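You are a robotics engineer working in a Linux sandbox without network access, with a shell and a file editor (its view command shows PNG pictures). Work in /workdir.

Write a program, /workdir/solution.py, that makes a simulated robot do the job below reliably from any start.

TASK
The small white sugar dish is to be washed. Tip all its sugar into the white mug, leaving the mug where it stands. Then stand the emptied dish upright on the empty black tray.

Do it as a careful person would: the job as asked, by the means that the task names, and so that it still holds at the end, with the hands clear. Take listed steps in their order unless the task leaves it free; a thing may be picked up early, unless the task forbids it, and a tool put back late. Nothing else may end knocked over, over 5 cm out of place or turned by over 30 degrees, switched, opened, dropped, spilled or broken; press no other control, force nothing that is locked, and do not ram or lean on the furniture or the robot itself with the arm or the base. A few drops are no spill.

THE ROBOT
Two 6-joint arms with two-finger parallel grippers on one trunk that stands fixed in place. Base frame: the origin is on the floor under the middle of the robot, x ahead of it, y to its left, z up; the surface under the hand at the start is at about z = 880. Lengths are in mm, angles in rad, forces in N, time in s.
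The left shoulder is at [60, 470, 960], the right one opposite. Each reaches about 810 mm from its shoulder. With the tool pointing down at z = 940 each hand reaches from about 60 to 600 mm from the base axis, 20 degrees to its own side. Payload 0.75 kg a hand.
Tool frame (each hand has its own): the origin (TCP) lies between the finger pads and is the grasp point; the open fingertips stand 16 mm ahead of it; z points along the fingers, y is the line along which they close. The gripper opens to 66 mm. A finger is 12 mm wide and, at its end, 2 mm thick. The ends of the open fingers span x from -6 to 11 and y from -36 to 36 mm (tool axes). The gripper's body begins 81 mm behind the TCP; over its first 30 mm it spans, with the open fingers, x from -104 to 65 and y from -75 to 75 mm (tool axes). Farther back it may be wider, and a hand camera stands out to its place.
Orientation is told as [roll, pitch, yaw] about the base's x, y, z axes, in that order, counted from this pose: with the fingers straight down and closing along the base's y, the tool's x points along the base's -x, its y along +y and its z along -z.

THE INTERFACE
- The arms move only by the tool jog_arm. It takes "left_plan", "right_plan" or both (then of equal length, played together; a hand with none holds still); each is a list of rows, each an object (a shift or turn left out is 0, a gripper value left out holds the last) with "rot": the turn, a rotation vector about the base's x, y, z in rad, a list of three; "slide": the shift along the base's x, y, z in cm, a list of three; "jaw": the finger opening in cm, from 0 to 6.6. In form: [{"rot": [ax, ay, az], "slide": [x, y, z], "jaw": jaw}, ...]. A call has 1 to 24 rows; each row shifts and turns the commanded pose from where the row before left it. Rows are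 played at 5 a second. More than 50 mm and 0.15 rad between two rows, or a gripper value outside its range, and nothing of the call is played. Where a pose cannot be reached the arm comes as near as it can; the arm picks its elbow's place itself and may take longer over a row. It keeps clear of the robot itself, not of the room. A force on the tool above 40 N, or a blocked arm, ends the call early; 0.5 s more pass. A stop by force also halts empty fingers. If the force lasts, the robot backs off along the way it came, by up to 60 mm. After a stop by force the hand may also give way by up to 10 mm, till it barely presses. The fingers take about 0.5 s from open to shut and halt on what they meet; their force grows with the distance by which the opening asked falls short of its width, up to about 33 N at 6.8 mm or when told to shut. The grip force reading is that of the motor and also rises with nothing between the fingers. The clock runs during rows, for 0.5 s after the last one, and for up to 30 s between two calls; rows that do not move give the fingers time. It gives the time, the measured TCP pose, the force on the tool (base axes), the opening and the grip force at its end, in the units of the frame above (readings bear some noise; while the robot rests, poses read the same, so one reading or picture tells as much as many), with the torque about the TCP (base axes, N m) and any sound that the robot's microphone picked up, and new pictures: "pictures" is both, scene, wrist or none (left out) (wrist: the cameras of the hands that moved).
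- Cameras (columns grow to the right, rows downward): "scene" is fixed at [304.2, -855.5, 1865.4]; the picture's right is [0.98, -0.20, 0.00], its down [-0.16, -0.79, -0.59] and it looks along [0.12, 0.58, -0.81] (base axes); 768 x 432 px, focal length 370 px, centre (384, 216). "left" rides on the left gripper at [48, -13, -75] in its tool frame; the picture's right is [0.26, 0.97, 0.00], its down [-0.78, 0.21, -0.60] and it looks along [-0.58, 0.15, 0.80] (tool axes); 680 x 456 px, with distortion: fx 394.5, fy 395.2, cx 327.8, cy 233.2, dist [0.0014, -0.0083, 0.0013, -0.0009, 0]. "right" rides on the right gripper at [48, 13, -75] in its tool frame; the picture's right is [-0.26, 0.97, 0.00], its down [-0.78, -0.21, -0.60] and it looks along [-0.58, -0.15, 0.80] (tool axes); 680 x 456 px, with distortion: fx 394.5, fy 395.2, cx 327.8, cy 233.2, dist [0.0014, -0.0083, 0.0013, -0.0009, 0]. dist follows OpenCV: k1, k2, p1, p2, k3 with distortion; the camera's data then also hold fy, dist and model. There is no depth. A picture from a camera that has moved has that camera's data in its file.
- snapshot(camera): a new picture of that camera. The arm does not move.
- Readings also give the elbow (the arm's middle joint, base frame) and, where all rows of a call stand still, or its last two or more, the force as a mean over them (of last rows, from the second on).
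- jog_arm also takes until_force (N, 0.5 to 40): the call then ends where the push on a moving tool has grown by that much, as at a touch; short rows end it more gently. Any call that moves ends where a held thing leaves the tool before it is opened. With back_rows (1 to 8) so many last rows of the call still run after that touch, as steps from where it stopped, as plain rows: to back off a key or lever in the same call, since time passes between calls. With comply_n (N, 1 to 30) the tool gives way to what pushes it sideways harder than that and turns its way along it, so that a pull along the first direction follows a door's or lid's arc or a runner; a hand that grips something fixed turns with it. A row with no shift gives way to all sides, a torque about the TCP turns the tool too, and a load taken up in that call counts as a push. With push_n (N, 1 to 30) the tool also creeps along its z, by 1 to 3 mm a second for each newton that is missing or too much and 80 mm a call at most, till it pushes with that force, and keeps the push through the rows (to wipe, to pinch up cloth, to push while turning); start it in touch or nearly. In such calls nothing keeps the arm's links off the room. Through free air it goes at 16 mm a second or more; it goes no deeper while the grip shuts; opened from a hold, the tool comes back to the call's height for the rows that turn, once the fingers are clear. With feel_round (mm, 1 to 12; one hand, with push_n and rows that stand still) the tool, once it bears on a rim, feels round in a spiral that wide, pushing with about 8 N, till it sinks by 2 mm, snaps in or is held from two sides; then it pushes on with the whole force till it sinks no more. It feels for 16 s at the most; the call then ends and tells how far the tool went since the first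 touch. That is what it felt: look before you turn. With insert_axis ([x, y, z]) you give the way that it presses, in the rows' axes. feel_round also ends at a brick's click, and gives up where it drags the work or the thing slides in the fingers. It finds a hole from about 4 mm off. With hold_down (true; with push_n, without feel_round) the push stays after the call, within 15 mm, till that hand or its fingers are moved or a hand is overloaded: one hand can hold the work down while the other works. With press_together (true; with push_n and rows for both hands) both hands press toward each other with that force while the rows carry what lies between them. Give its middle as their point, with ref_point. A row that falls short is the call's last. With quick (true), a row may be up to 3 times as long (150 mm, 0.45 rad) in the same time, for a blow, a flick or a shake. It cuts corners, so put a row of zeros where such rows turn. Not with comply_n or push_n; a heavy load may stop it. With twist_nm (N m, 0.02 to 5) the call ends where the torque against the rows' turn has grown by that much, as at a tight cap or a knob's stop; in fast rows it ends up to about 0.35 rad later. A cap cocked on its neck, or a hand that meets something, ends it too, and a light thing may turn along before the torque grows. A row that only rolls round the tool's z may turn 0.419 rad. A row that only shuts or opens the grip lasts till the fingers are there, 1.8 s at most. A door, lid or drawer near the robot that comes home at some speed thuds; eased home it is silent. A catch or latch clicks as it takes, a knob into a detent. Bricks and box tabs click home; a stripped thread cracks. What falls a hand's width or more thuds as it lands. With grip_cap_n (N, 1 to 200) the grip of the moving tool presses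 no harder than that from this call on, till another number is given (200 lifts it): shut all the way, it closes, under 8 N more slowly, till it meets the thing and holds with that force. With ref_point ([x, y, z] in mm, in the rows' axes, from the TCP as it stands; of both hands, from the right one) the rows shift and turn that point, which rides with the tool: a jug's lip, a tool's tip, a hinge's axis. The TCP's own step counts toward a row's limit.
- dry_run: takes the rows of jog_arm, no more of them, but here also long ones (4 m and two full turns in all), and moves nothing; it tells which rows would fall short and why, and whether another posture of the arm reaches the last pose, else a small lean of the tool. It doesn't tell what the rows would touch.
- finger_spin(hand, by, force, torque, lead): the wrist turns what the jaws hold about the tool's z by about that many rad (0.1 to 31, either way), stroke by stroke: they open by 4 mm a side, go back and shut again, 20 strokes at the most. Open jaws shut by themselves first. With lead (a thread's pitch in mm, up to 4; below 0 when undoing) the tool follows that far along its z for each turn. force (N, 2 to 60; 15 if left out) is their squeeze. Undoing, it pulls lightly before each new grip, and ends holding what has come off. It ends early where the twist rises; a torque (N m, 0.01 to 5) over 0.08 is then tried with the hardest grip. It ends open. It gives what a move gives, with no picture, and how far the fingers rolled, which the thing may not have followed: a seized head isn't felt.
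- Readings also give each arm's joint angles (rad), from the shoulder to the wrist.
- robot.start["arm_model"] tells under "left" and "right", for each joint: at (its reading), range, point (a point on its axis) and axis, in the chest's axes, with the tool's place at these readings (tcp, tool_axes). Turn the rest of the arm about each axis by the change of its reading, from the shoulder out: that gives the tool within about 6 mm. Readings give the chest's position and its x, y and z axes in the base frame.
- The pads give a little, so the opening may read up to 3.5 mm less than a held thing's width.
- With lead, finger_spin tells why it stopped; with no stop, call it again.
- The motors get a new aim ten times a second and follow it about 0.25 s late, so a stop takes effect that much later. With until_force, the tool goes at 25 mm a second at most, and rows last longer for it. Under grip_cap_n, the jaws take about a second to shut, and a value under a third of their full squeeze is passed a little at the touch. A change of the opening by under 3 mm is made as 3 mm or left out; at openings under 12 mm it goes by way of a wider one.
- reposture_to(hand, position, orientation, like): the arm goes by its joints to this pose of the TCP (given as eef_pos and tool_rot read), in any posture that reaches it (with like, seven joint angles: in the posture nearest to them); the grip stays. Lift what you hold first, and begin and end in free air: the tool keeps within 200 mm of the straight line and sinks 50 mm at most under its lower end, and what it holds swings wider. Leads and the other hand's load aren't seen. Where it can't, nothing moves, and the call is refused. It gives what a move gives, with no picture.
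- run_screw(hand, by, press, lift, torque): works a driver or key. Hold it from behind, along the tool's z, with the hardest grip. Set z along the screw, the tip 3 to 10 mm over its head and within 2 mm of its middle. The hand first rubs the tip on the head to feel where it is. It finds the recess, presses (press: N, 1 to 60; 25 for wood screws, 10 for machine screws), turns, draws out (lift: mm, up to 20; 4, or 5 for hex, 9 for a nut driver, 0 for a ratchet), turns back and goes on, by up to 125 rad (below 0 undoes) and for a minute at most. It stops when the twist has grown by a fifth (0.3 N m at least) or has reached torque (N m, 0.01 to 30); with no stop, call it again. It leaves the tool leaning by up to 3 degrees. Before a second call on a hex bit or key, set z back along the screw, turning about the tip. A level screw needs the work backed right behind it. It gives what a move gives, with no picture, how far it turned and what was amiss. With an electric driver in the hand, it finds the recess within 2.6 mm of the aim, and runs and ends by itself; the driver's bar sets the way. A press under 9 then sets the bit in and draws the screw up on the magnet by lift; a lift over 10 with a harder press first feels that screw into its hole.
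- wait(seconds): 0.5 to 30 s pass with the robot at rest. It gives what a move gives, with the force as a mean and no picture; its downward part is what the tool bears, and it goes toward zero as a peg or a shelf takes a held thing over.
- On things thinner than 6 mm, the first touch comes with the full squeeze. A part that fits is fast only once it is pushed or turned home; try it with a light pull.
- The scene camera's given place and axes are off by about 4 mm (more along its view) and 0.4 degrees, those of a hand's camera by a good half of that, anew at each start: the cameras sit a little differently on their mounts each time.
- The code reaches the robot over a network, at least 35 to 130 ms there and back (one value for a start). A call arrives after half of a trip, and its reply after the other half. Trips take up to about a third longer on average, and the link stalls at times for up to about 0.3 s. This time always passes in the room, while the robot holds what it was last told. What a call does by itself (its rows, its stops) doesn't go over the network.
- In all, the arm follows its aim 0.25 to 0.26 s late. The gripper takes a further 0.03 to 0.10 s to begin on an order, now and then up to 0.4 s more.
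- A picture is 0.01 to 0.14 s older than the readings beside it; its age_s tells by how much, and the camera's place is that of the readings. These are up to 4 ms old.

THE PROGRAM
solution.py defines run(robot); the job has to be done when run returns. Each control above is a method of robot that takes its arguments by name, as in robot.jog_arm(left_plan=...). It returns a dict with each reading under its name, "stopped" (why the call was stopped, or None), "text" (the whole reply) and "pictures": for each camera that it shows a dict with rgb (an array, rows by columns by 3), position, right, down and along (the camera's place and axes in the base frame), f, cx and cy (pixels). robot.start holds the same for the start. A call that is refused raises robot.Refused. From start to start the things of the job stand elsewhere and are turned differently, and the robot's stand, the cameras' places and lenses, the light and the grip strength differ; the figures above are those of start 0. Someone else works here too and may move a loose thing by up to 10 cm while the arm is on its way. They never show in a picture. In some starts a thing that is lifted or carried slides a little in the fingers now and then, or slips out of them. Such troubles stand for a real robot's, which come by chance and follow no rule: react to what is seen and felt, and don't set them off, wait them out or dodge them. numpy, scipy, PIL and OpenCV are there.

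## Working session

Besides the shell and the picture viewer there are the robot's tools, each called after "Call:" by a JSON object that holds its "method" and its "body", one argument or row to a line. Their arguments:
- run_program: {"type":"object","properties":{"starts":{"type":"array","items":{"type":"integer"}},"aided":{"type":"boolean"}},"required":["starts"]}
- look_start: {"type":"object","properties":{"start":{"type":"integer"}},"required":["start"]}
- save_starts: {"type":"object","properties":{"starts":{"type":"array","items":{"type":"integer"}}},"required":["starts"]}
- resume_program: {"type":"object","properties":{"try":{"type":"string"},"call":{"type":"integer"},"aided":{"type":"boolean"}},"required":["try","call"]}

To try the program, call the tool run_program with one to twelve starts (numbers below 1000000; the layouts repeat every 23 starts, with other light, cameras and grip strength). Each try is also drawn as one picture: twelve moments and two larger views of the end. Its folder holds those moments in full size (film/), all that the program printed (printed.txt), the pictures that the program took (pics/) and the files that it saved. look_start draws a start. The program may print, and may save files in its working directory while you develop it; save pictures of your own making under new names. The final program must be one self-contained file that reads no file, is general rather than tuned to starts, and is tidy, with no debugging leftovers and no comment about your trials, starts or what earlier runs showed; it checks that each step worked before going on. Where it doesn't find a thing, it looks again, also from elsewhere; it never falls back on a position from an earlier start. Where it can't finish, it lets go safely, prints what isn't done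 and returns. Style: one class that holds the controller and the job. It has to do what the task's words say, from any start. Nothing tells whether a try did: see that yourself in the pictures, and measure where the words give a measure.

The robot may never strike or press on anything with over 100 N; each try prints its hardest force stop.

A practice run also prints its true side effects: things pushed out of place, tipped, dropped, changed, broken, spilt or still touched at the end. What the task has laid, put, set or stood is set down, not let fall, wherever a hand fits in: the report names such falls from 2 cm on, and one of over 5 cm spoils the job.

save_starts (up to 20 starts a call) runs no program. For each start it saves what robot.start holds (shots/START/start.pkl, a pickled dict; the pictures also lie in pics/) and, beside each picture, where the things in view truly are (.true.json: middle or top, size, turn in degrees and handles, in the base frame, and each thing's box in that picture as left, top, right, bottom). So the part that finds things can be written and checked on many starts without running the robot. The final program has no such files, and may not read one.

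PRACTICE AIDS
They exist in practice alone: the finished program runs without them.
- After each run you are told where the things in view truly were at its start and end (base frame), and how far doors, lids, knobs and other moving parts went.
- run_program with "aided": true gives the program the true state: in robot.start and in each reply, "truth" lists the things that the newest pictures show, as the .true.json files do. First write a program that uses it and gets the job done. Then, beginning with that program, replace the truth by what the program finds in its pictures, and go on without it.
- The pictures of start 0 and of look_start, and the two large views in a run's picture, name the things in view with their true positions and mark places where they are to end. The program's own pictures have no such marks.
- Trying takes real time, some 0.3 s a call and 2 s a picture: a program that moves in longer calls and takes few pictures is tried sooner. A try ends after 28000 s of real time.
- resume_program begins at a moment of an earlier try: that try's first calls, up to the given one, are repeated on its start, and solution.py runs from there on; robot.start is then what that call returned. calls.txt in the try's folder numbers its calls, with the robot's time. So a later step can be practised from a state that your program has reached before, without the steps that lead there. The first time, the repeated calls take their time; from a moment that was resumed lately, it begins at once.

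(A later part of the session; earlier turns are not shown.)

```bash
cd /workdir && wc -l dev/main.py dev/debug.py && sed -n 1,330p dev/main.py
```

```text
 1001 dev/main.py
   70 dev/debug.py
 1071 total
"""Tip the sugar dish into the mug, then stand the dish on the black tray.

The dish is wider than the jaws, so it is pinched by its wall. Dish and mug are
found by their bright rims. Every rim that is seen updates one Kalman filter over
the places of the things, the dish's seat in the fingers, the joints' zero errors
and the cameras' mounting errors. Lengths are in mm, poses are 4 x 4 matrices.
"""
from itertools import product
from types import SimpleNamespace

import cv2
import numpy as np
from scipy.ndimage import gaussian_filter1d, map_coordinates, uniform_filter1d
from scipy.spatial.transform import Rotation

X, Y, Z = np.eye(3)
HANDS = ("right", "left")
MIRROR = {"right": 1, "left": -1}
TOOL_DOWN = np.diag([-1.0, 1.0, -1.0])
TOOL_IN_LINK = np.array([[0.0, 0, 1], [0, 1, 0], [-1, 0, 0]])
JOINT_FRICTION = np.array([0.004, 0.014, 0.005, 0.003, 0.004, 0.003])
LEAD_LIMIT = np.array([20, 20, 25, 0.06, 0.06, 0.06])
LEAST_ELBOW, LEAST_WRIST = 0.56, 0.3  # straighter than this, a joint is near its singularity
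WRIST_REACH = 587

# The hand as boxes (x, y and z ranges in the tool frame), and a finger as two convex pieces.
HAND_BOXES = [(-8, 12, -20, 20, -15, 16), (-16, 20, -36, 36, -50, -15),
              (-24, 28, -55, 55, -81, -50), (-33, 35, -75, 75, -112, -81),
              (-106, -30, -23, 23, -132, -81), (35, 65, -26, 26, -100, -66),
              (-35, 35, -40, 40, -240, -112)]
FINGER_PIECES = [[(3, -1, 17), (11, -1, 17), (11, 3, 17), (3, -1, -45), (-37, 13, -45), (25, 27, -45)],
                 [(3, -1, -53), (19, 18, -35), (23, 35, -36), (7, 44, -35), (22, -1, -70),
                  (22, 27, -70), (-20, -1, -60), (-20, 30, -60)]]
ARM_RADIUS = 42

TABLE_Z = 880.0
WORK_MIDDLE = np.array([450.0, 0.0, TABLE_Z])
# Outer radius and width of the rim, height, and the outline as (radius, depth under the rim).
SHAPES = {"dish": SimpleNamespace(radius=44.1, band=3.25, height=45, outline=[(44.1, 0), (39.7, 33.7), (25, 45)]),
          "mug": SimpleNamespace(radius=37.9, band=3.85, height=88, outline=[(37.9, 0), (37, 84), (34, 88)])}
MUG_ENVELOPE = [(37, 0), (58, 7), (72, 20)]  # with its handle on any side
TRAY_SIZE, TRAY_RIM, TRAY_FLOOR = np.array([328.0, 267.0]), 18, 4

GRIP_LEAN, GRIP_DEPTH, WALL_FLARE = np.radians(33), 10, 0.11
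# How far the dish's shift and turn along the tool's axes may be off when it is taken, and change between two looks.
SEAT_AT_GRASP = np.array([2.5, 0.8, 2.5, 0.03, 0.04, 0.03])
SEAT_SLIDE = np.array([1.5, 0.2, 1.5, 0.01, 0.05, 0.01])
JAW_OPEN, JAW_ASTRIDE = 66, 28
HOVER, LIFT_OFF, CRUISE = 65, 20, 113
# Tilt in degrees against the height of the pouring lip over the mug's rim.
LIP_HEIGHT = ([0, 30, 45, 60, 75, 90, 102, 111, 121, 131], [68, 56, 45, 33, 21, 13, 12, 17, 28, 40])
LIP_SETBACK = 10
TILT_AIMED, TILT_MOST = 52, 131
TILT_STOPS = (30, 52, 64, 73, 80, 87, 94, 102, 111, 121)
STEPS_ALLOWED, SETBACKS_ALLOWED = 30, 8


def turn(vector):
    return cv2.Rodrigues(np.asarray(vector, float))[0]


def turn_vector(rot):
    return Rotation.from_matrix(rot).as_rotvec()


def pose(rot=np.eye(3), at=(0, 0, 0)):
    result = np.eye(4)
    result[:3, :3], result[:3, 3] = rot, at
    return result


def inverse(frame):
    return pose(frame[:3, :3].T, -frame[:3, :3].T @ frame[:3, 3])


def carry(frame, points):
    return np.asarray(points, float) @ frame[:3, :3].T + frame[:3, 3]


def shifted(frame, shift, spin=(0, 0, 0)):
    """The frame moved, and turned about its own origin, along the base's axes."""
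    return pose(turn(spin) @ frame[:3, :3], frame[:3, 3] + shift)


def gap(start, end):
    """Shift and turn that lead from one frame to another."""
    return end[:3, 3] - start[:3, 3], turn_vector(end[:3, :3] @ start[:3, :3].T)


def line(start, end, step=25.0, angle_step=0.1):
    shift, spin = gap(start, end)
    count = int(max(1, np.ceil(np.linalg.norm(shift) / step), np.ceil(np.linalg.norm(spin) / angle_step)))
    return [shifted(start, shift * k / count, spin * k / count) for k in range(1, count + 1)]


def spokes(count, first=0.0, span=2 * np.pi):
    angle = first + np.arange(count) * span / count
    return np.column_stack([np.cos(angle), np.sin(angle), np.zeros(count)])


def body_points(shape):
    return np.vstack([spokes(24) * radius - Z * depth for radius, depth in shape.outline])


def box_points(box, spacing):
    axes = [np.linspace(low, high, int((high - low) / spacing) + 2) for low, high in zip(box[::2], box[1::2])]
    return np.array(list(product(*axes)))


def jacobian(function, state):
    base = function(state)
    return base, np.stack([(function(state + step) - base) / 1e-4 for step in np.eye(len(state)) * 1e-4], -1)


def sample(image, pixels):
    return map_coordinates(image, [pixels[..., 1], pixels[..., 0]], order=1, mode="nearest")


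def pixels_of(view, points):
    """Picture places of points that are given in the camera's frame."""
    depth = np.maximum(points[..., 2], 3.0)
    x, y = points[..., 0] / depth, points[..., 1] / depth
    k1, k2, p1, p2, k3 = view.dist
    r = np.minimum(x * x + y * y, 2.0)
    gain = 1 + r * (k1 + r * (k2 + r * k3))
    bent = [x * gain + 2 * p1 * x * y + p2 * (r + 2 * x * x), y * gain + p1 * (r + 2 * y * y) + 2 * p2 * x * y]
    return np.stack(bent, -1) * view.focal + view.centre


def rays_of(view, pixels):
    matrix = np.array([[view.focal[0], 0, view.centre[0]], [0, view.focal[1], view.centre[1]], [0, 0, 1]])
    flat = cv2.undistortPoints(pixels.reshape(-1, 1, 2), matrix, view.dist).reshape(-1, 2)
    return np.column_stack([flat, np.ones(len(flat))])


def wall_grip(hand):
    """The dish's rim in the frame of a tool that pinches its wall, leaning along the rim."""
    side = -MIRROR[hand]
    flare = turn(X * side * WALL_FLARE)
    wall = SHAPES["dish"].radius - SHAPES["dish"].band / 2
    return inverse(pose(flare @ turn(-Y * GRIP_LEAN) @ TOOL_DOWN, -Y * side * wall - flare @ Z * GRIP_DEPTH))


HAND_POINTS = np.vstack([box_points(box, 25) for box in HAND_BOXES])


class SugarDishJob:
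    """The controller of both arms and the job that it does with them."""

    def __init__(self, robot):
        self.robot = robot
        self.reading = robot.start
        self.random = np.random.default_rng(0)
        self.arms = {hand: self.describe_arm(hand) for hand in HANDS}
        self.worker, self.helper = HANDS
        self.holder = None
        self.tray = None
        self.origin = None
        self.passing_spot = None
        self.seen = set()
        self.emptied = False

        mount = [1.8, 1.8, 3.5] + [0.004] * 3
        joints = [0.02, 0.015, 0.015, 0.05, 0.03, 0.08]
        spreads = {"right": joints, "left": joints, "right mount": mount, "left mount": mount,
                   "scene mount": [5, 5, 8] + [0.007] * 3, "table": [3],
                   "dish": [1, 1, 0.3], "mug": [1, 1, 0.3], "seat": SEAT_AT_GRASP}
        ends = np.cumsum([len(spread) for spread in spreads.values()])
        self.slot = {name: slice(end - len(spreads[name]), end) for name, end in zip(spreads, ends)}
        self.state = np.zeros(ends[-1])
        self.covariance = np.diag(np.concatenate(list(spreads.values())) ** 2)
        self.grip = np.eye(4)

    # ------------------------------------------------------------------ kinematics

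    def describe_arm(self, hand):
        model = self.reading["arm_model"][hand]
        point = np.array(model["point"], float) + self.reading["chest position"]
        upper = point[3] - point[1]
        outward = turn(Z * MIRROR[hand] * model["at"][0]) @ X
        low, high = np.delete(np.array(model["range"]), 2, 0).T
        low[2], low[4] = LEAST_ELBOW, LEAST_WRIST
        tool = self.read_pose(hand)
        return SimpleNamespace(
            shoulder=point[1], upper=np.linalg.norm(upper), fore=np.linalg.norm(point[5] - point[3]),
            crank=np.arctan2(upper @ outward, upper[2]) - model["at"][1],
            hand=np.linalg.norm(np.array(model["tcp"]) - model["point"][5]), low=low, high=high,
            lens=inverse(tool) @ self.picture_pose(self.reading["pictures"][hand]),
            command=tool, lead=np.zeros(6), heading=np.zeros(6))

    def read_pose(self, hand):
        rot = Rotation.from_euler("xyz", self.reading[f"{hand}_tool_rot"]).as_matrix()
        return pose(rot @ TOOL_DOWN, self.reading[f"{hand}_eef_pos"])

    def links(self, hand, q):
        """Elbow, wrist and tool pose at these joint angles."""
        arm, sign = self.arms[hand], MIRROR[hand]
        swing = turn(Z * sign * q[0])
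        elbow = arm.shoulder + swing @ turn(Y * (q[1] + arm.crank)) @ Z * arm.upper
        fore = swing @ turn(Y * (q[1] + q[2] - np.pi / 2))
        wrist = elbow + fore[:, 0] * arm.fore
        rot = fore @ turn(X * sign * q[3]) @ turn(Y * q[4]) @ turn(X * sign * q[5]) @ TOOL_IN_LINK
        return elbow, wrist, pose(rot, wrist + rot[:, 2] * arm.hand)

    def joints_for(self, hand, tool):
        """Joint angles for a tool pose; the elbow comes out straight where it is out of reach."""
        arm, sign = self.arms[hand], MIRROR[hand]
        wrist = tool[:3, 3] - tool[:3, 2] * arm.hand - arm.shoulder
        swing = np.arctan2(wrist[1], wrist[0])
        cosine = (wrist @ wrist - arm.upper ** 2 - arm.fore ** 2) / (2 * arm.upper * arm.fore)
        bend = np.arccos(np.clip(cosine, -1, 1))
        rise = (np.arctan2(np.hypot(*wrist[:2]), wrist[2])
                - np.arctan2(arm.fore * np.sin(bend), arm.upper + arm.fore * np.cos(bend)))
        rest = (turn(Z * swing) @ turn(Y * (rise + bend - np.pi / 2))).T @ tool[:3, :3] @ TOOL_IN_LINK.T
        return np.array([sign * swing, rise - arm.crank, bend + arm.crank,
                         sign * np.arctan2(rest[1, 0], -rest[2, 0]), np.arccos(np.clip(rest[0, 0], -1, 1)),
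                         sign * np.arctan2(rest[0, 1], rest[0, 2])])

    def motors(self, hand):
        return self.joints_for(hand, self.read_pose(hand))

    def motors_for(self, hand, tool):
        return self.joints_for(hand, tool) - self.state[self.slot[hand]]

    def tool(self, hand):
        """Where the tool truly is."""
        return self.links(hand, self.motors(hand) + self.state[self.slot[hand]])[2]

    def bearing(self, hand, place):
        return np.arctan2(*(place[:2] - self.arms[hand].shoulder[:2])[::-1])

    # ------------------------------------------------------------------ the estimate

    def restart(self, name, value, spread):
        """Forget what was known of one part of the state."""
        slot = self.slot[name]
        self.state[slot] = value
        self.covariance[slot, :] = self.covariance[:, slot] = 0
        self.loosen(name, spread)

    def loosen(self, name, spread):
        slot = self.slot[name]
        self.covariance[slot, slot] += np.eye(slot.stop - slot.start) * np.square(spread)

    def table(self):
        return TABLE_Z + self.state[self.slot["table"]][0]

    def seat(self, state=None):
        """The dish's rim in the frame of the tool that holds it."""
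        seat = (self.state if state is None else state)[self.slot["seat"]]
        return pose(turn(seat[3:]), seat[:3]) @ self.grip

    def rim(self, thing, state=None, motors=None):
        """Frame in the middle of a thing's rim, with z out of its mouth."""
        state = self.state if state is None else state
        if thing == "dish" and self.holder:
            q = motors[self.holder] if motors else self.motors(self.holder)
            return self.links(self.holder, q + state[self.slot[self.holder]])[2] @ self.seat(state)
        level = TABLE_Z + state[self.slot["table"]][0] + SHAPES[thing].height
        return pose(at=state[self.slot[thing]] + Z * level)

    def place(self, thing):
        return self.rim(thing)[:3, 3]

    def camera(self, view, state=None):
        state = self.state if state is None else state
        error = state[self.slot[f"{view.name} mount"]]
        frame = view.frame
        if view.name in HANDS:
            q = view.motors[view.name] + state[self.slot[view.name]]
            frame = self.links(view.name, q)[2] @ self.arms[view.name].lens
        return frame @ pose(turn(error[3:]), error[:3])

    # ------------------------------------------------------------------ pictures

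    @staticmethod
    def picture_pose(picture):
        axes = np.column_stack([picture["right"], picture["down"], picture["along"]])
        return pose(Rotation.from_matrix(axes).as_matrix(), picture["position"])

    def look(self, name):
        return self.view_of(name, self.robot.snapshot(camera=name)["pictures"][name])

    def view_of(self, name, picture):
        view = SimpleNamespace(
            name=name, rgb=picture["rgb"].astype(np.float32), frame=self.picture_pose(picture),
            focal=np.array([picture["f"], picture.get("fy", picture["f"])]),
            centre=np.array([picture["cx"], picture["cy"]]), dist=np.array(picture.get("dist", np.zeros(5)), float),
            motors={hand: self.motors(hand) for hand in HANDS})
        if name in HANDS:
            view.motors[name] = self.joints_for(name, view.frame @ inverse(self.arms[name].lens))
        view.grey = view.rgb.mean(2)
        view.log = np.log(view.grey + 12)
        view.robot = self.robot_pieces(view)
        return view

    def robot_pieces(self, view):
        """The parts of the robot that may be in the way of a camera, as convex point sets."""
        pieces = []
        cube = box_points((-ARM_RADIUS, ARM_RADIUS) * 3, 999) * 0.8
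        for hand in HANDS:
            elbow, wrist, tool = self.links(hand, view.motors[hand] + self.state[self.slot[hand]])
            half = Y * self.reading[f"{hand}_width"] / 2
            pieces += [carry(tool, (piece + half) * [1, sign, 1]) for piece in FINGER_PIECES for sign in (1, -1)]
            if hand != view.name:
                pieces += [carry(tool, box_points(box, 999)) for box in HAND_BOXES[3:]]
                pieces += [np.vstack([cube + elbow, cube + end]) for end in (wrist, self.arms[hand].shoulder)]
        return pieces

    def unhidden(self, view, wanted=None):
        """Mask of the pixels where neither the robot nor another vessel can hide the wanted thing."""
        eye = inverse(self.camera(view))
        pieces = list(view.robot)
        for thing in self.seen - {wanted}:
            rim = self.rim(thing, motors=view.motors)
            if wanted in self.seen:
                behind = self.rim(wanted, motors=view.motors)
                if np.linalg.norm((eye @ rim)[:3, 3]) > np.linalg.norm((eye @ behind)[:3, 3]):
                    continue
            pieces.append(carry(rim, body_points(SHAPES[thing])))
        hidden = np.zeros(view.grey.shape, np.uint8)
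        for piece in pieces:
            points = carry(eye, piece)
            if np.mean(points[:, 2] > 0) > 0.7:
                corners = np.clip(pixels_of(view, points), -5000, 5000).astype(np.int32)
                cv2.fillConvexPoly(hidden, cv2.convexHull(corners), 1)
        hidden = cv2.dilate(hidden, np.ones((5, 5) if view.name == "scene" else (11, 11)))
        hidden[:3] = hidden[-3:] = hidden[:, :3] = hidden[:, -3:] = 1
        return 1 - hidden.astype(np.float32)
```

```bash
cd /workdir && sed -n 330,680p dev/main.py
```

```text
    def plan_view(self, view, images, height, middle, reach, pitch, yaw=0.0):
        """The images as seen from straight above on a level plane, and the places of their cells."""
        steps = np.arange(-reach, reach + 1e-6, pitch)
        cells = np.stack(np.meshgrid(steps, steps, [0], indexing="ij"), -1)[:, :, 0]
        places = carry(pose(turn(Z * yaw), (middle[0], middle[1], height)), cells)
        pixels = pixels_of(view, carry(inverse(self.camera(view)), places)).astype(np.float32)
        return [cv2.remap(image, pixels[..., 0], pixels[..., 1], cv2.INTER_LINEAR, borderMode=cv2.BORDER_REPLICATE)
                for image in images], places

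    # ------------------------------------------------------------------ rims

    def ring_candidates(self, view, thing, middle, reach, lift=0.0):
        """Places, best first, where a bright ring of the thing's size lies at its height."""
        shape, pitch = SHAPES[thing], 1.5
        radius, flank = shape.radius - shape.band / 2, shape.band / 2 + 3.6
        (grey, clear), places = self.plan_view(view, [view.log, self.unhidden(view, thing)],
                                               self.table() + lift + shape.height, middle, reach + 55, pitch)
        grey = cv2.GaussianBlur(grey, (0, 0), 0.7)
        margin = int(55 / pitch)

        def at(image, offset):
            i, j = margin + np.rint(offset[:2] / pitch).astype(int)
            return image[i:i + len(image) - 2 * margin, j:j + len(image) - 2 * margin]

        total = count = 0
        for spoke in spokes(40):
            crest, shown = at(grey, spoke * radius), at(clear, spoke * radius)
            outer = np.tanh((crest - at(grey, spoke * (radius + flank))) / 0.15)
            inner = np.tanh((crest - at(grey, spoke * (radius - flank))) / 0.1)
            total, count = total + shown * (0.55 * outer + 0.45 * inner), count + shown
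        score = total / np.maximum(count, 28)
        peaks = np.argwhere((score == cv2.dilate(score, np.ones((15, 15)))) & (score > 0.38))
        peaks = sorted(peaks, key=lambda peak: -score[tuple(peak)])[:5]
        return [(score[tuple(peak)], places[tuple(peak + margin)]) for peak in peaks]

    def rim_edges(self, view, thing, state):
        """Curves in the picture along the rim's outer and inner edge.

        The camera of the holding hand sees the near side alone, but with the dish's shoulder as a third curve.
        """
        shape = SHAPES[thing]
        rings, around = [(shape.radius, 0), (shape.radius - shape.band, 0)], spokes(120)
        if thing == "dish" and view.name == self.holder:
            eye = (inverse(self.grip) @ self.arms[view.name].lens)[:3, 3]
            rings, around = rings + [shape.outline[1]], spokes(60, np.arctan2(eye[1], eye[0]) - 0.7, 1.4)
        frame = inverse(self.camera(view, state)) @ self.rim(thing, state, view.motors)
        return pixels_of(view, carry(frame, [around * radius - Z * depth for radius, depth in rings]))

    @staticmethod
    def outward(curves):
        along = np.gradient(curves, axis=-2)
        normal = along[..., ::-1] * [1, -1] / (np.linalg.norm(along, axis=-1, keepdims=True) + 1e-9)
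        return normal * np.sign(np.sum((curves - curves.mean(-2, keepdims=True)) * normal))

    def align_rim(self, view, thing, clear):
        """The likely state whose rim runs best along the picture's edges."""
        curves, slope = jacobian(lambda state: self.rim_edges(view, thing, state), self.state)
        normal = self.outward(curves)
        near = np.all((curves > -40) & (curves < np.array(view.grey.shape[::-1]) + 40), axis=-1)
        if near[0].sum() < 20:
            return None
        band = np.median(np.linalg.norm(curves[0] - curves[1], axis=1)[near[0]])
        curves, slope, normal = curves[near], slope[near], normal[near]
        root = np.linalg.cholesky(self.covariance + 1e-12 * np.eye(len(self.state)))
        modes = np.linalg.svd(np.einsum("na,nas->ns", normal, slope) @ root, full_matrices=False)[2][:5]
        basis = root @ modes.T
        motion = (slope @ basis).reshape(-1, 5)

        smooth = cv2.GaussianBlur(view.log, (0, 0), max(0.6, band / 10))
        gy, gx = np.gradient(smooth)
        double = np.column_stack([normal[:, 0] ** 2 - normal[:, 1] ** 2, 2 * normal[:, 0] * normal[:, 1]])
        elite, spread = np.zeros((1, 5)), 1.3
        for blur in np.array([3, 2, 1.3, 1]) * max(0.9, band / 6):
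            a, b, energy = (cv2.GaussianBlur(part, (0, 0), blur)
                            for part in (gx * gx - gy * gy, 2 * gx * gy, gx * gx + gy * gy))
            scale = clear / (energy + (0.03 / blur) ** 2)
            a, b = a * scale, b * scale
            trials = elite[self.random.integers(len(elite), size=4000)] + spread * self.random.normal(size=(4000, 5))
            trials = np.vstack([elite, trials])
            moved = np.rint(curves + (trials @ motion.T).reshape(len(trials), -1, 2)).astype(int)
            u, v = np.clip(moved[..., 0], 0, a.shape[1] - 1), np.clip(moved[..., 1], 0, a.shape[0] - 1)
            score = (a[v, u] * double[:, 0] + b[v, u] * double[:, 1]).mean(1) - 0.002 * np.sum(trials ** 2, axis=1)
            elite, spread = trials[np.argsort(-score)[:25]], spread * 0.35
        return self.state + basis @ elite[0]

    def fit_rim(self, view, thing):
        """Fit the state to the thing's rim in one picture; the estimate itself stays as it is."""
        held = thing == "dish" and view.name == self.holder
        clear = np.pad(np.ones_like(view.grey)[6:, 6:], 3) if held else self.unhidden(view, thing)
        state = self.align_rim(view, thing, clear)
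        if state is None:
            return None
        information = np.linalg.inv(self.covariance)
        offsets = np.arange(-13, 13.1, 0.25)
        for reach in (1.6, 1.0, 0.7, 0.5):
            curves = self.rim_edges(view, thing, state)
            normal = self.outward(curves)
            band = np.abs(np.sum((curves[0] - curves[1]) * normal[0], axis=1))
            shown = sample(clear, curves) > 0.99
            if shown.sum() < 24:
                return None
            profile = sample(view.grey, curves[:, :, None] + offsets[:, None] * normal[:, :, None])
            rise = 4 * gaussian_filter1d(uniform_filter1d(profile, 3, axis=1), 3, axis=2, order=1)
            rise = np.abs(rise) if held else rise * np.array([-1, 1])[:, None, None]
            peak = (rise >= np.roll(rise, 1, 2)) & (rise >= np.roll(rise, -1, 2))
            rise = rise * peak * (np.abs(offsets) <= reach * np.clip(0.45 * band, 2.2, 6)[:, None])
            found = curves + offsets[rise.argmax(2)][..., None] * normal
            contrast = rise.max(2) / (sample(view.grey, found) + 20)
            weight = shown * np.clip((contrast - 0.006) / 0.02, 0, 1)
            noise = 0.5 + 0.03 * np.median(band[shown.any(0)])

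            def misses(trial):
                return np.sum((self.rim_edges(view, thing, trial) - found) * normal, axis=-1).ravel()

            for _ in range(2):
                miss, slope = jacobian(misses, state)
                trust = weight.ravel() / (1 + (miss / (2.5 * reach * noise)) ** 2) / (8 * noise ** 2)
                # Blur widens or narrows a rim as a whole, so its size is trusted less than its place.
                pull = np.diag(trust) - np.outer(trust, trust) / (trust.sum() + 1 / 0.35 ** 2)
                total = information + slope.T @ pull @ slope
                state = state - np.linalg.solve(total, information @ (state - self.state) + slope.T @ pull @ miss)
        agree = (weight > 0.3) & (np.abs(misses(state)).reshape(shown.shape) < 1.6 * noise)
        parts = agree.sum(1) / np.maximum(shown.sum(1), 1)
        change = state - self.state
        return SimpleNamespace(state=state, covariance=np.linalg.inv(total), shown=shown.mean(), parts=parts,
                               match=parts.mean() if held else (parts.mean() + parts.max()) / 2,
                               surprise=np.sqrt(change @ information @ change))

    def adopt(self, fit, least_shown):
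        good = fit is not None and fit.shown >= least_shown and fit.match > 0.72 and fit.surprise < 3.8
        if good:
            self.state, self.covariance = fit.state, fit.covariance
        return good

    def borne_out(self, view, thing, fit, rings):
        """Whether a fit is beyond doubt, or has one of these bright rings in its line of sight."""
        fitted = (inverse(self.camera(view, fit.state)) @ self.rim(thing, fit.state))[:3, 3]
        rays = [carry(inverse(self.camera(view)), place) for _, place in rings]
        return fit.parts.min() > 0.85 or any(np.linalg.norm(ray / ray[2] * fitted[2] - fitted) < 5 for ray in rays)

    def sight(self, view, thing):
        """Measure a standing thing in one picture, wherever it has gone; false where it doesn't show."""
        known = thing in self.seen
        middle, reach = (self.place(thing), 150) if known else (WORK_MIDDLE, 400)
        lift = self.state[self.slot[thing]][2]
        rings = self.ring_candidates(view, thing, middle, reach, lift)
        fit = self.fit_rim(view, thing) if known else None
        if fit and self.borne_out(view, thing, fit, rings) and self.adopt(fit, 0.35):
            return True
        least = 0.45 if thing == "dish" and self.emptied else 0.62  # an empty dish is as bright as its rim
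        for place in [place for score, place in rings[:2] if score > least]:
            before = self.state.copy(), self.covariance.copy()
            self.restart(thing, [*place[:2], lift], [25, 25, 0.5])
            if self.adopt(self.fit_rim(view, thing), 0.55):
                self.seen.add(thing)
                return True
            self.state, self.covariance = before
        return False

    def sight_all(self, view):
        """The standing things that this picture shows."""
        standing = ("mug",) if self.holder else ("mug", "dish")
        return {thing for thing in standing if self.sight(view, thing)}

    def look_round(self, hand):
        """The standing things that the fixed camera or the hand's shows; the fixed one tells best what has moved."""
        return self.sight_all(self.look("scene")) | self.sight_all(self.look(hand))

    def track_seat(self, view):
        """Follow the dish's seat in the fingers, where it may have stayed, or slid a little, or far."""
        before = self.covariance.copy()
        for slide in (0.15, 1, 3):
            self.loosen("seat", SEAT_SLIDE * slide)
            if self.adopt(self.fit_rim(view, "dish"), 0.3):
                return True
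        self.covariance = before
        return False

    def graininess(self, view):
        """Share of the dish's visible inside that is rough with grains."""
        shape = SHAPES["dish"]
        eye = inverse(self.rim("dish", motors=view.motors)) @ self.camera(view)
        rows, columns = np.mgrid[:view.grey.shape[0]:3, :view.grey.shape[1]:3].reshape(2, -1)
        slant = rays_of(view, np.column_stack([columns, rows]).astype(float)) @ eye[:3, :3].T
        hit = eye[:2, 3] - slant[:, :2] * eye[2, 3] / np.minimum(slant[:, 2:], -1e-3)
        clear = cv2.erode(self.unhidden(view, "dish"), np.ones((15, 15)))
        inside = (np.linalg.norm(hit, axis=1) < shape.radius - 8) & (clear[rows, columns] > 0)
        gy, gx = np.gradient(cv2.GaussianBlur(view.log, (0, 0), 1.3))
        xx, xy, yy = (cv2.GaussianBlur(part, (0, 0), 4) for part in (gx * gx, gx * gy, gy * gy))
        weakest = np.sqrt(np.maximum((xx + yy) / 2 - np.hypot((xx - yy) / 2, xy), 0))
        return np.sum(weakest[rows, columns][inside] > 0.012) / max(inside.sum(), 1)

    # ------------------------------------------------------------------ the tray and the table

    def tray_match(self, views, middle, reach):
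        """Score and frame of the best dark rectangle of the tray's size."""
        pitch, best = 5, (0, None)
        half = np.rint(TRAY_SIZE / 2 / pitch).astype(int)
        images = [[cv2.GaussianBlur(view.log, (0, 0), 0.6 if view.name == "scene" else 1.5), self.unhidden(view)]
                  for view in views]
        for yaw in np.radians(np.arange(0, 180, 4)):
            total, count = np.zeros(2)
            plans = [self.plan_view(view, pair, self.table() + 0.7 * TRAY_RIM, middle, reach + 200, pitch, yaw)
                     for view, pair in zip(views, images)]
            for axis, sign in product((0, 1), (1, -1)):
                step, shown = 0, 0
                for (grey, clear), _ in plans:
                    inner, outer = (np.min([np.roll(grey, -sign * k, axis) for k in band], 0)
                                    for band in ((-3, -2, -1), (3, 4)))
                    visible = np.roll(clear, 3 * sign, axis) * np.roll(clear, -4 * sign, axis)
                    step, shown = step + visible * np.tanh((outer - inner) / 0.3), shown + visible
                length = 2 * half[1 - axis] - 7
                side = [np.roll(uniform_filter1d(part / np.maximum(shown, 1), length, 1 - axis), -sign * half[axis], axis)
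                        for part in (step, shown)]
                total, count = total + side[0] / 4, count + side[1] / 4
            score = (total / np.maximum(count, 0.8))[40:-40, 40:-40]
            peak = np.unravel_index(score.argmax(), score.shape)
            if score[peak] > best[0]:
                best = score[peak], pose(turn(Z * yaw), plans[0][1][40:-40, 40:-40][peak])
        return best

    def sight_tray(self, views):
        """Find the tray near its last place or before either arm; true where it shows."""
        areas = [(self.tray[:3, 3], 150)] if self.tray is not None else [
            (arm.shoulder + X * 370, 260) for arm in self.arms.values()]
        score, frame = max((self.tray_match(views, *area) for area in areas), key=lambda match: match[0])
        if score > 0.72:
            self.tray = frame
        return score > 0.72

    def on_tray(self, place):
        """Whether a dish at this place stands on the tray's floor, clear of its rim."""
        offset = carry(inverse(self.tray), place)[:2]
        return np.all(np.abs(offset) < TRAY_SIZE / 2 - SHAPES["dish"].radius - 15)

    def bare_share(self, view, spots):
        """For each spot, how much of the table round it looks as plain as the table round the dish."""
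        (rgb, clear), places = self.plan_view(view, [cv2.GaussianBlur(view.rgb, (0, 0), 1), self.unhidden(view)],
                                              self.table(), self.place("dish"), 330, 6)
        colour, shown = np.log(rgb + 12), clear > 0.99

        def around(spot, radius):
            return np.linalg.norm(places[..., :2] - spot[:2], axis=-1) < radius

        sampled = shown & around(self.place("dish"), 130)
        if not sampled.any():
            return np.full(len(spots), 0.5)
        change = colour - np.median(colour[sampled], axis=0)
        plain = (np.ptp(change, axis=-1) < 0.13) & (np.abs(change.mean(-1) + 0.1) < 0.45)
        rating = np.where(shown, plain, 0.85)
        return np.array([rating[around(spot, 60)].mean() for spot in spots])

    # ------------------------------------------------------------------ planning

    def outline(self, hand):
        """Points on the hand and on what it holds, in the tool's frame."""
        if hand != self.holder:
            return HAND_POINTS
        return np.vstack([HAND_POINTS, carry(self.seat(), body_points(SHAPES["dish"]))])

    def joint_room(self, hand, tools):
        q = np.array([self.motors_for(hand, tool) for tool in tools])
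        if len(q) > 1 and np.abs(np.diff(q, axis=0)).max() > 1.5:
            return -1.0
        return min((q - self.arms[hand].low).min(), (self.arms[hand].high - q).min())

    def ease(self, hand, tools, points=HAND_POINTS):
        """1 where these poses keep well off the joints' limits, the mug and the table; 0 where they touch one."""
        ease = min(self.joint_room(hand, tools) / 0.12, 1)
        if ease > 0 and "mug" in self.seen:
            cloud = np.vstack([carry(tool, points) for tool in tools]) - self.place("mug")
            radius, height, mug = np.hypot(cloud[:, 0], cloud[:, 1]), cloud[:, 2], SHAPES["mug"]
            gaps = [np.hypot(np.maximum(radius - reach, 0), np.maximum(height + depth, 0)).min()
                    for reach, depth in MUG_ENVELOPE]
            ease = min(ease, min(gaps) / 25, (height.min() + mug.height + 25) / 25)
        return ease

    def drawn_in(self, hand, tool):
        """The pose, drawn toward the shoulder by as much as the arm is too short for it."""
        wrist = tool[:3, 3] - tool[:3, 2] * self.arms[hand].hand - self.arms[hand].shoulder
        most = np.sqrt(max(WRIST_REACH ** 2 - wrist[2] ** 2, 1))
        return shifted(tool, wrist * (X + Y) * min(0, most / np.hypot(*wrist[:2]) - 1))

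    def raised(self, hand, tool, points=None):
        """The pose above this one from which the hand and its load pass over the mug."""
        lift = self.table() + CRUISE - carry(tool, self.outline(hand) if points is None else points)[:, 2].min()
        return self.drawn_in(hand, shifted(tool, Z * lift)) if lift > 0 else tool

    def sweep(self, hand, start, end):
        """Poses from one to another, round the shoulder."""
        first, last = (self.bearing(hand, tool[:3, 3]) for tool in (start, end))

        def facing(angle):
            return pose(turn(Z * angle), self.arms[hand].shoulder)

        near, far = inverse(facing(first)) @ start, inverse(facing(last)) @ end
        shift, spin = gap(near, far)
        count = max(len(line(start, end)), len(line(near, far)))
        return [facing(first + (last - first) * part) @ shifted(near, shift * part, spin * part)
                for part in np.arange(1, count + 1) / count]

    def aimed(self, hand, eye, target):
        """The tool pose from which its camera, at this place, has the target between the fingertips."""
        lens = self.arms[hand].lens
        sight = lens[:3, :3] @ [0, -0.25, 0.97]
        toward = (target - eye) / np.linalg.norm(target - eye)
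        rot = (turn(Z * (np.arctan2(toward[1], toward[0]) + np.arctan2(-sight[1], -sight[0])))
               @ turn(-Y * (np.arccos(-toward[2]) - np.arccos(sight[2]))) @ TOOL_DOWN)
        rot = turn(np.cross(rot @ sight, toward)) @ rot
        return pose(rot, eye - rot @ lens[:3, 3])

    def close_view(self, hand, target, swing, slant):
        """A pose for a close look at a place, from as near to the wanted direction as the arm allows."""
        options = []
        for share, extra in product((1, 0.5, 0), (0, 0.2, 0.4)):
            toward = turn(Z * (self.bearing(hand, target) + share * swing)) @ turn(-Y * (slant + extra)) @ -Z
            tool = self.aimed(hand, target - 240 * toward, target)
            tool = self.raised(hand, tool)
            options.append((self.ease(hand, [tool]) + 0.1 * share - 0.2 * extra, tool))
        return max(options, key=lambda option: option[0])[1]

    def plan_stand(self, hand, place, seat):
        """Ease and tool pose for taking or leaving the dish, upright with its rim at this place."""
        options = []
        loaded = np.vstack([HAND_POINTS, carry(seat, body_points(SHAPES["dish"]))])
        for swing in np.linspace(-1.2, 1.2, 17):
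            tool = pose(turn(Z * (self.bearing(hand, place) + swing)), place) @ inverse(seat)
            hover, lifted = tool @ pose(at=-Z * HOVER), shifted(tool, Z * LIFT_OFF)
            empty = [tool] + line(tool, hover, 35) + line(hover, self.raised(hand, hover, HAND_POINTS), 35)
            top = self.raised(hand, lifted, loaded)
            upright = np.linalg.norm(gap(lifted, top)[0][:2]) < 5
            full = self.ease(hand, line(lifted, top, 25), HAND_POINTS if upright else loaded)
            options.append((min(self.ease(hand, empty), full) - 0.1 * abs(swing), tool))
        return max(options, key=lambda option: option[0])

    def plan_pass(self, hand, place, seat, view):
        """A bare spot for the dish, near its place, that both hands reach."""
        spots = [place + spoke * distance for distance in (50, 80, 110, 145, 185, 230) for spoke in spokes(16)]
        reach = [np.linalg.norm((spot - self.arms[self.worker].shoulder)[:2]) for spot in spots]
        spots = [spot for spot, far in zip(spots, reach) if far < 660]
        best = (0, None)
        for bare, spot in sorted(zip(self.bare_share(view, spots), spots), key=lambda pair: -pair[0]):
            worth = 4 * bare - 2.8 - np.linalg.norm(spot - place) / 600
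            if worth > best[0]:
                ease = min(self.plan_stand(self.worker, spot, wall_grip(self.worker))[0],
                           self.plan_stand(hand, spot, seat)[0])
                best = max(best, (worth - 1.5 * max(0, 0.9 - ease), spot), key=lambda option: option[0])
        if best[1] is None:
            raise RuntimeError("no bare spot is in the reach of both hands")
        return best[1]
```

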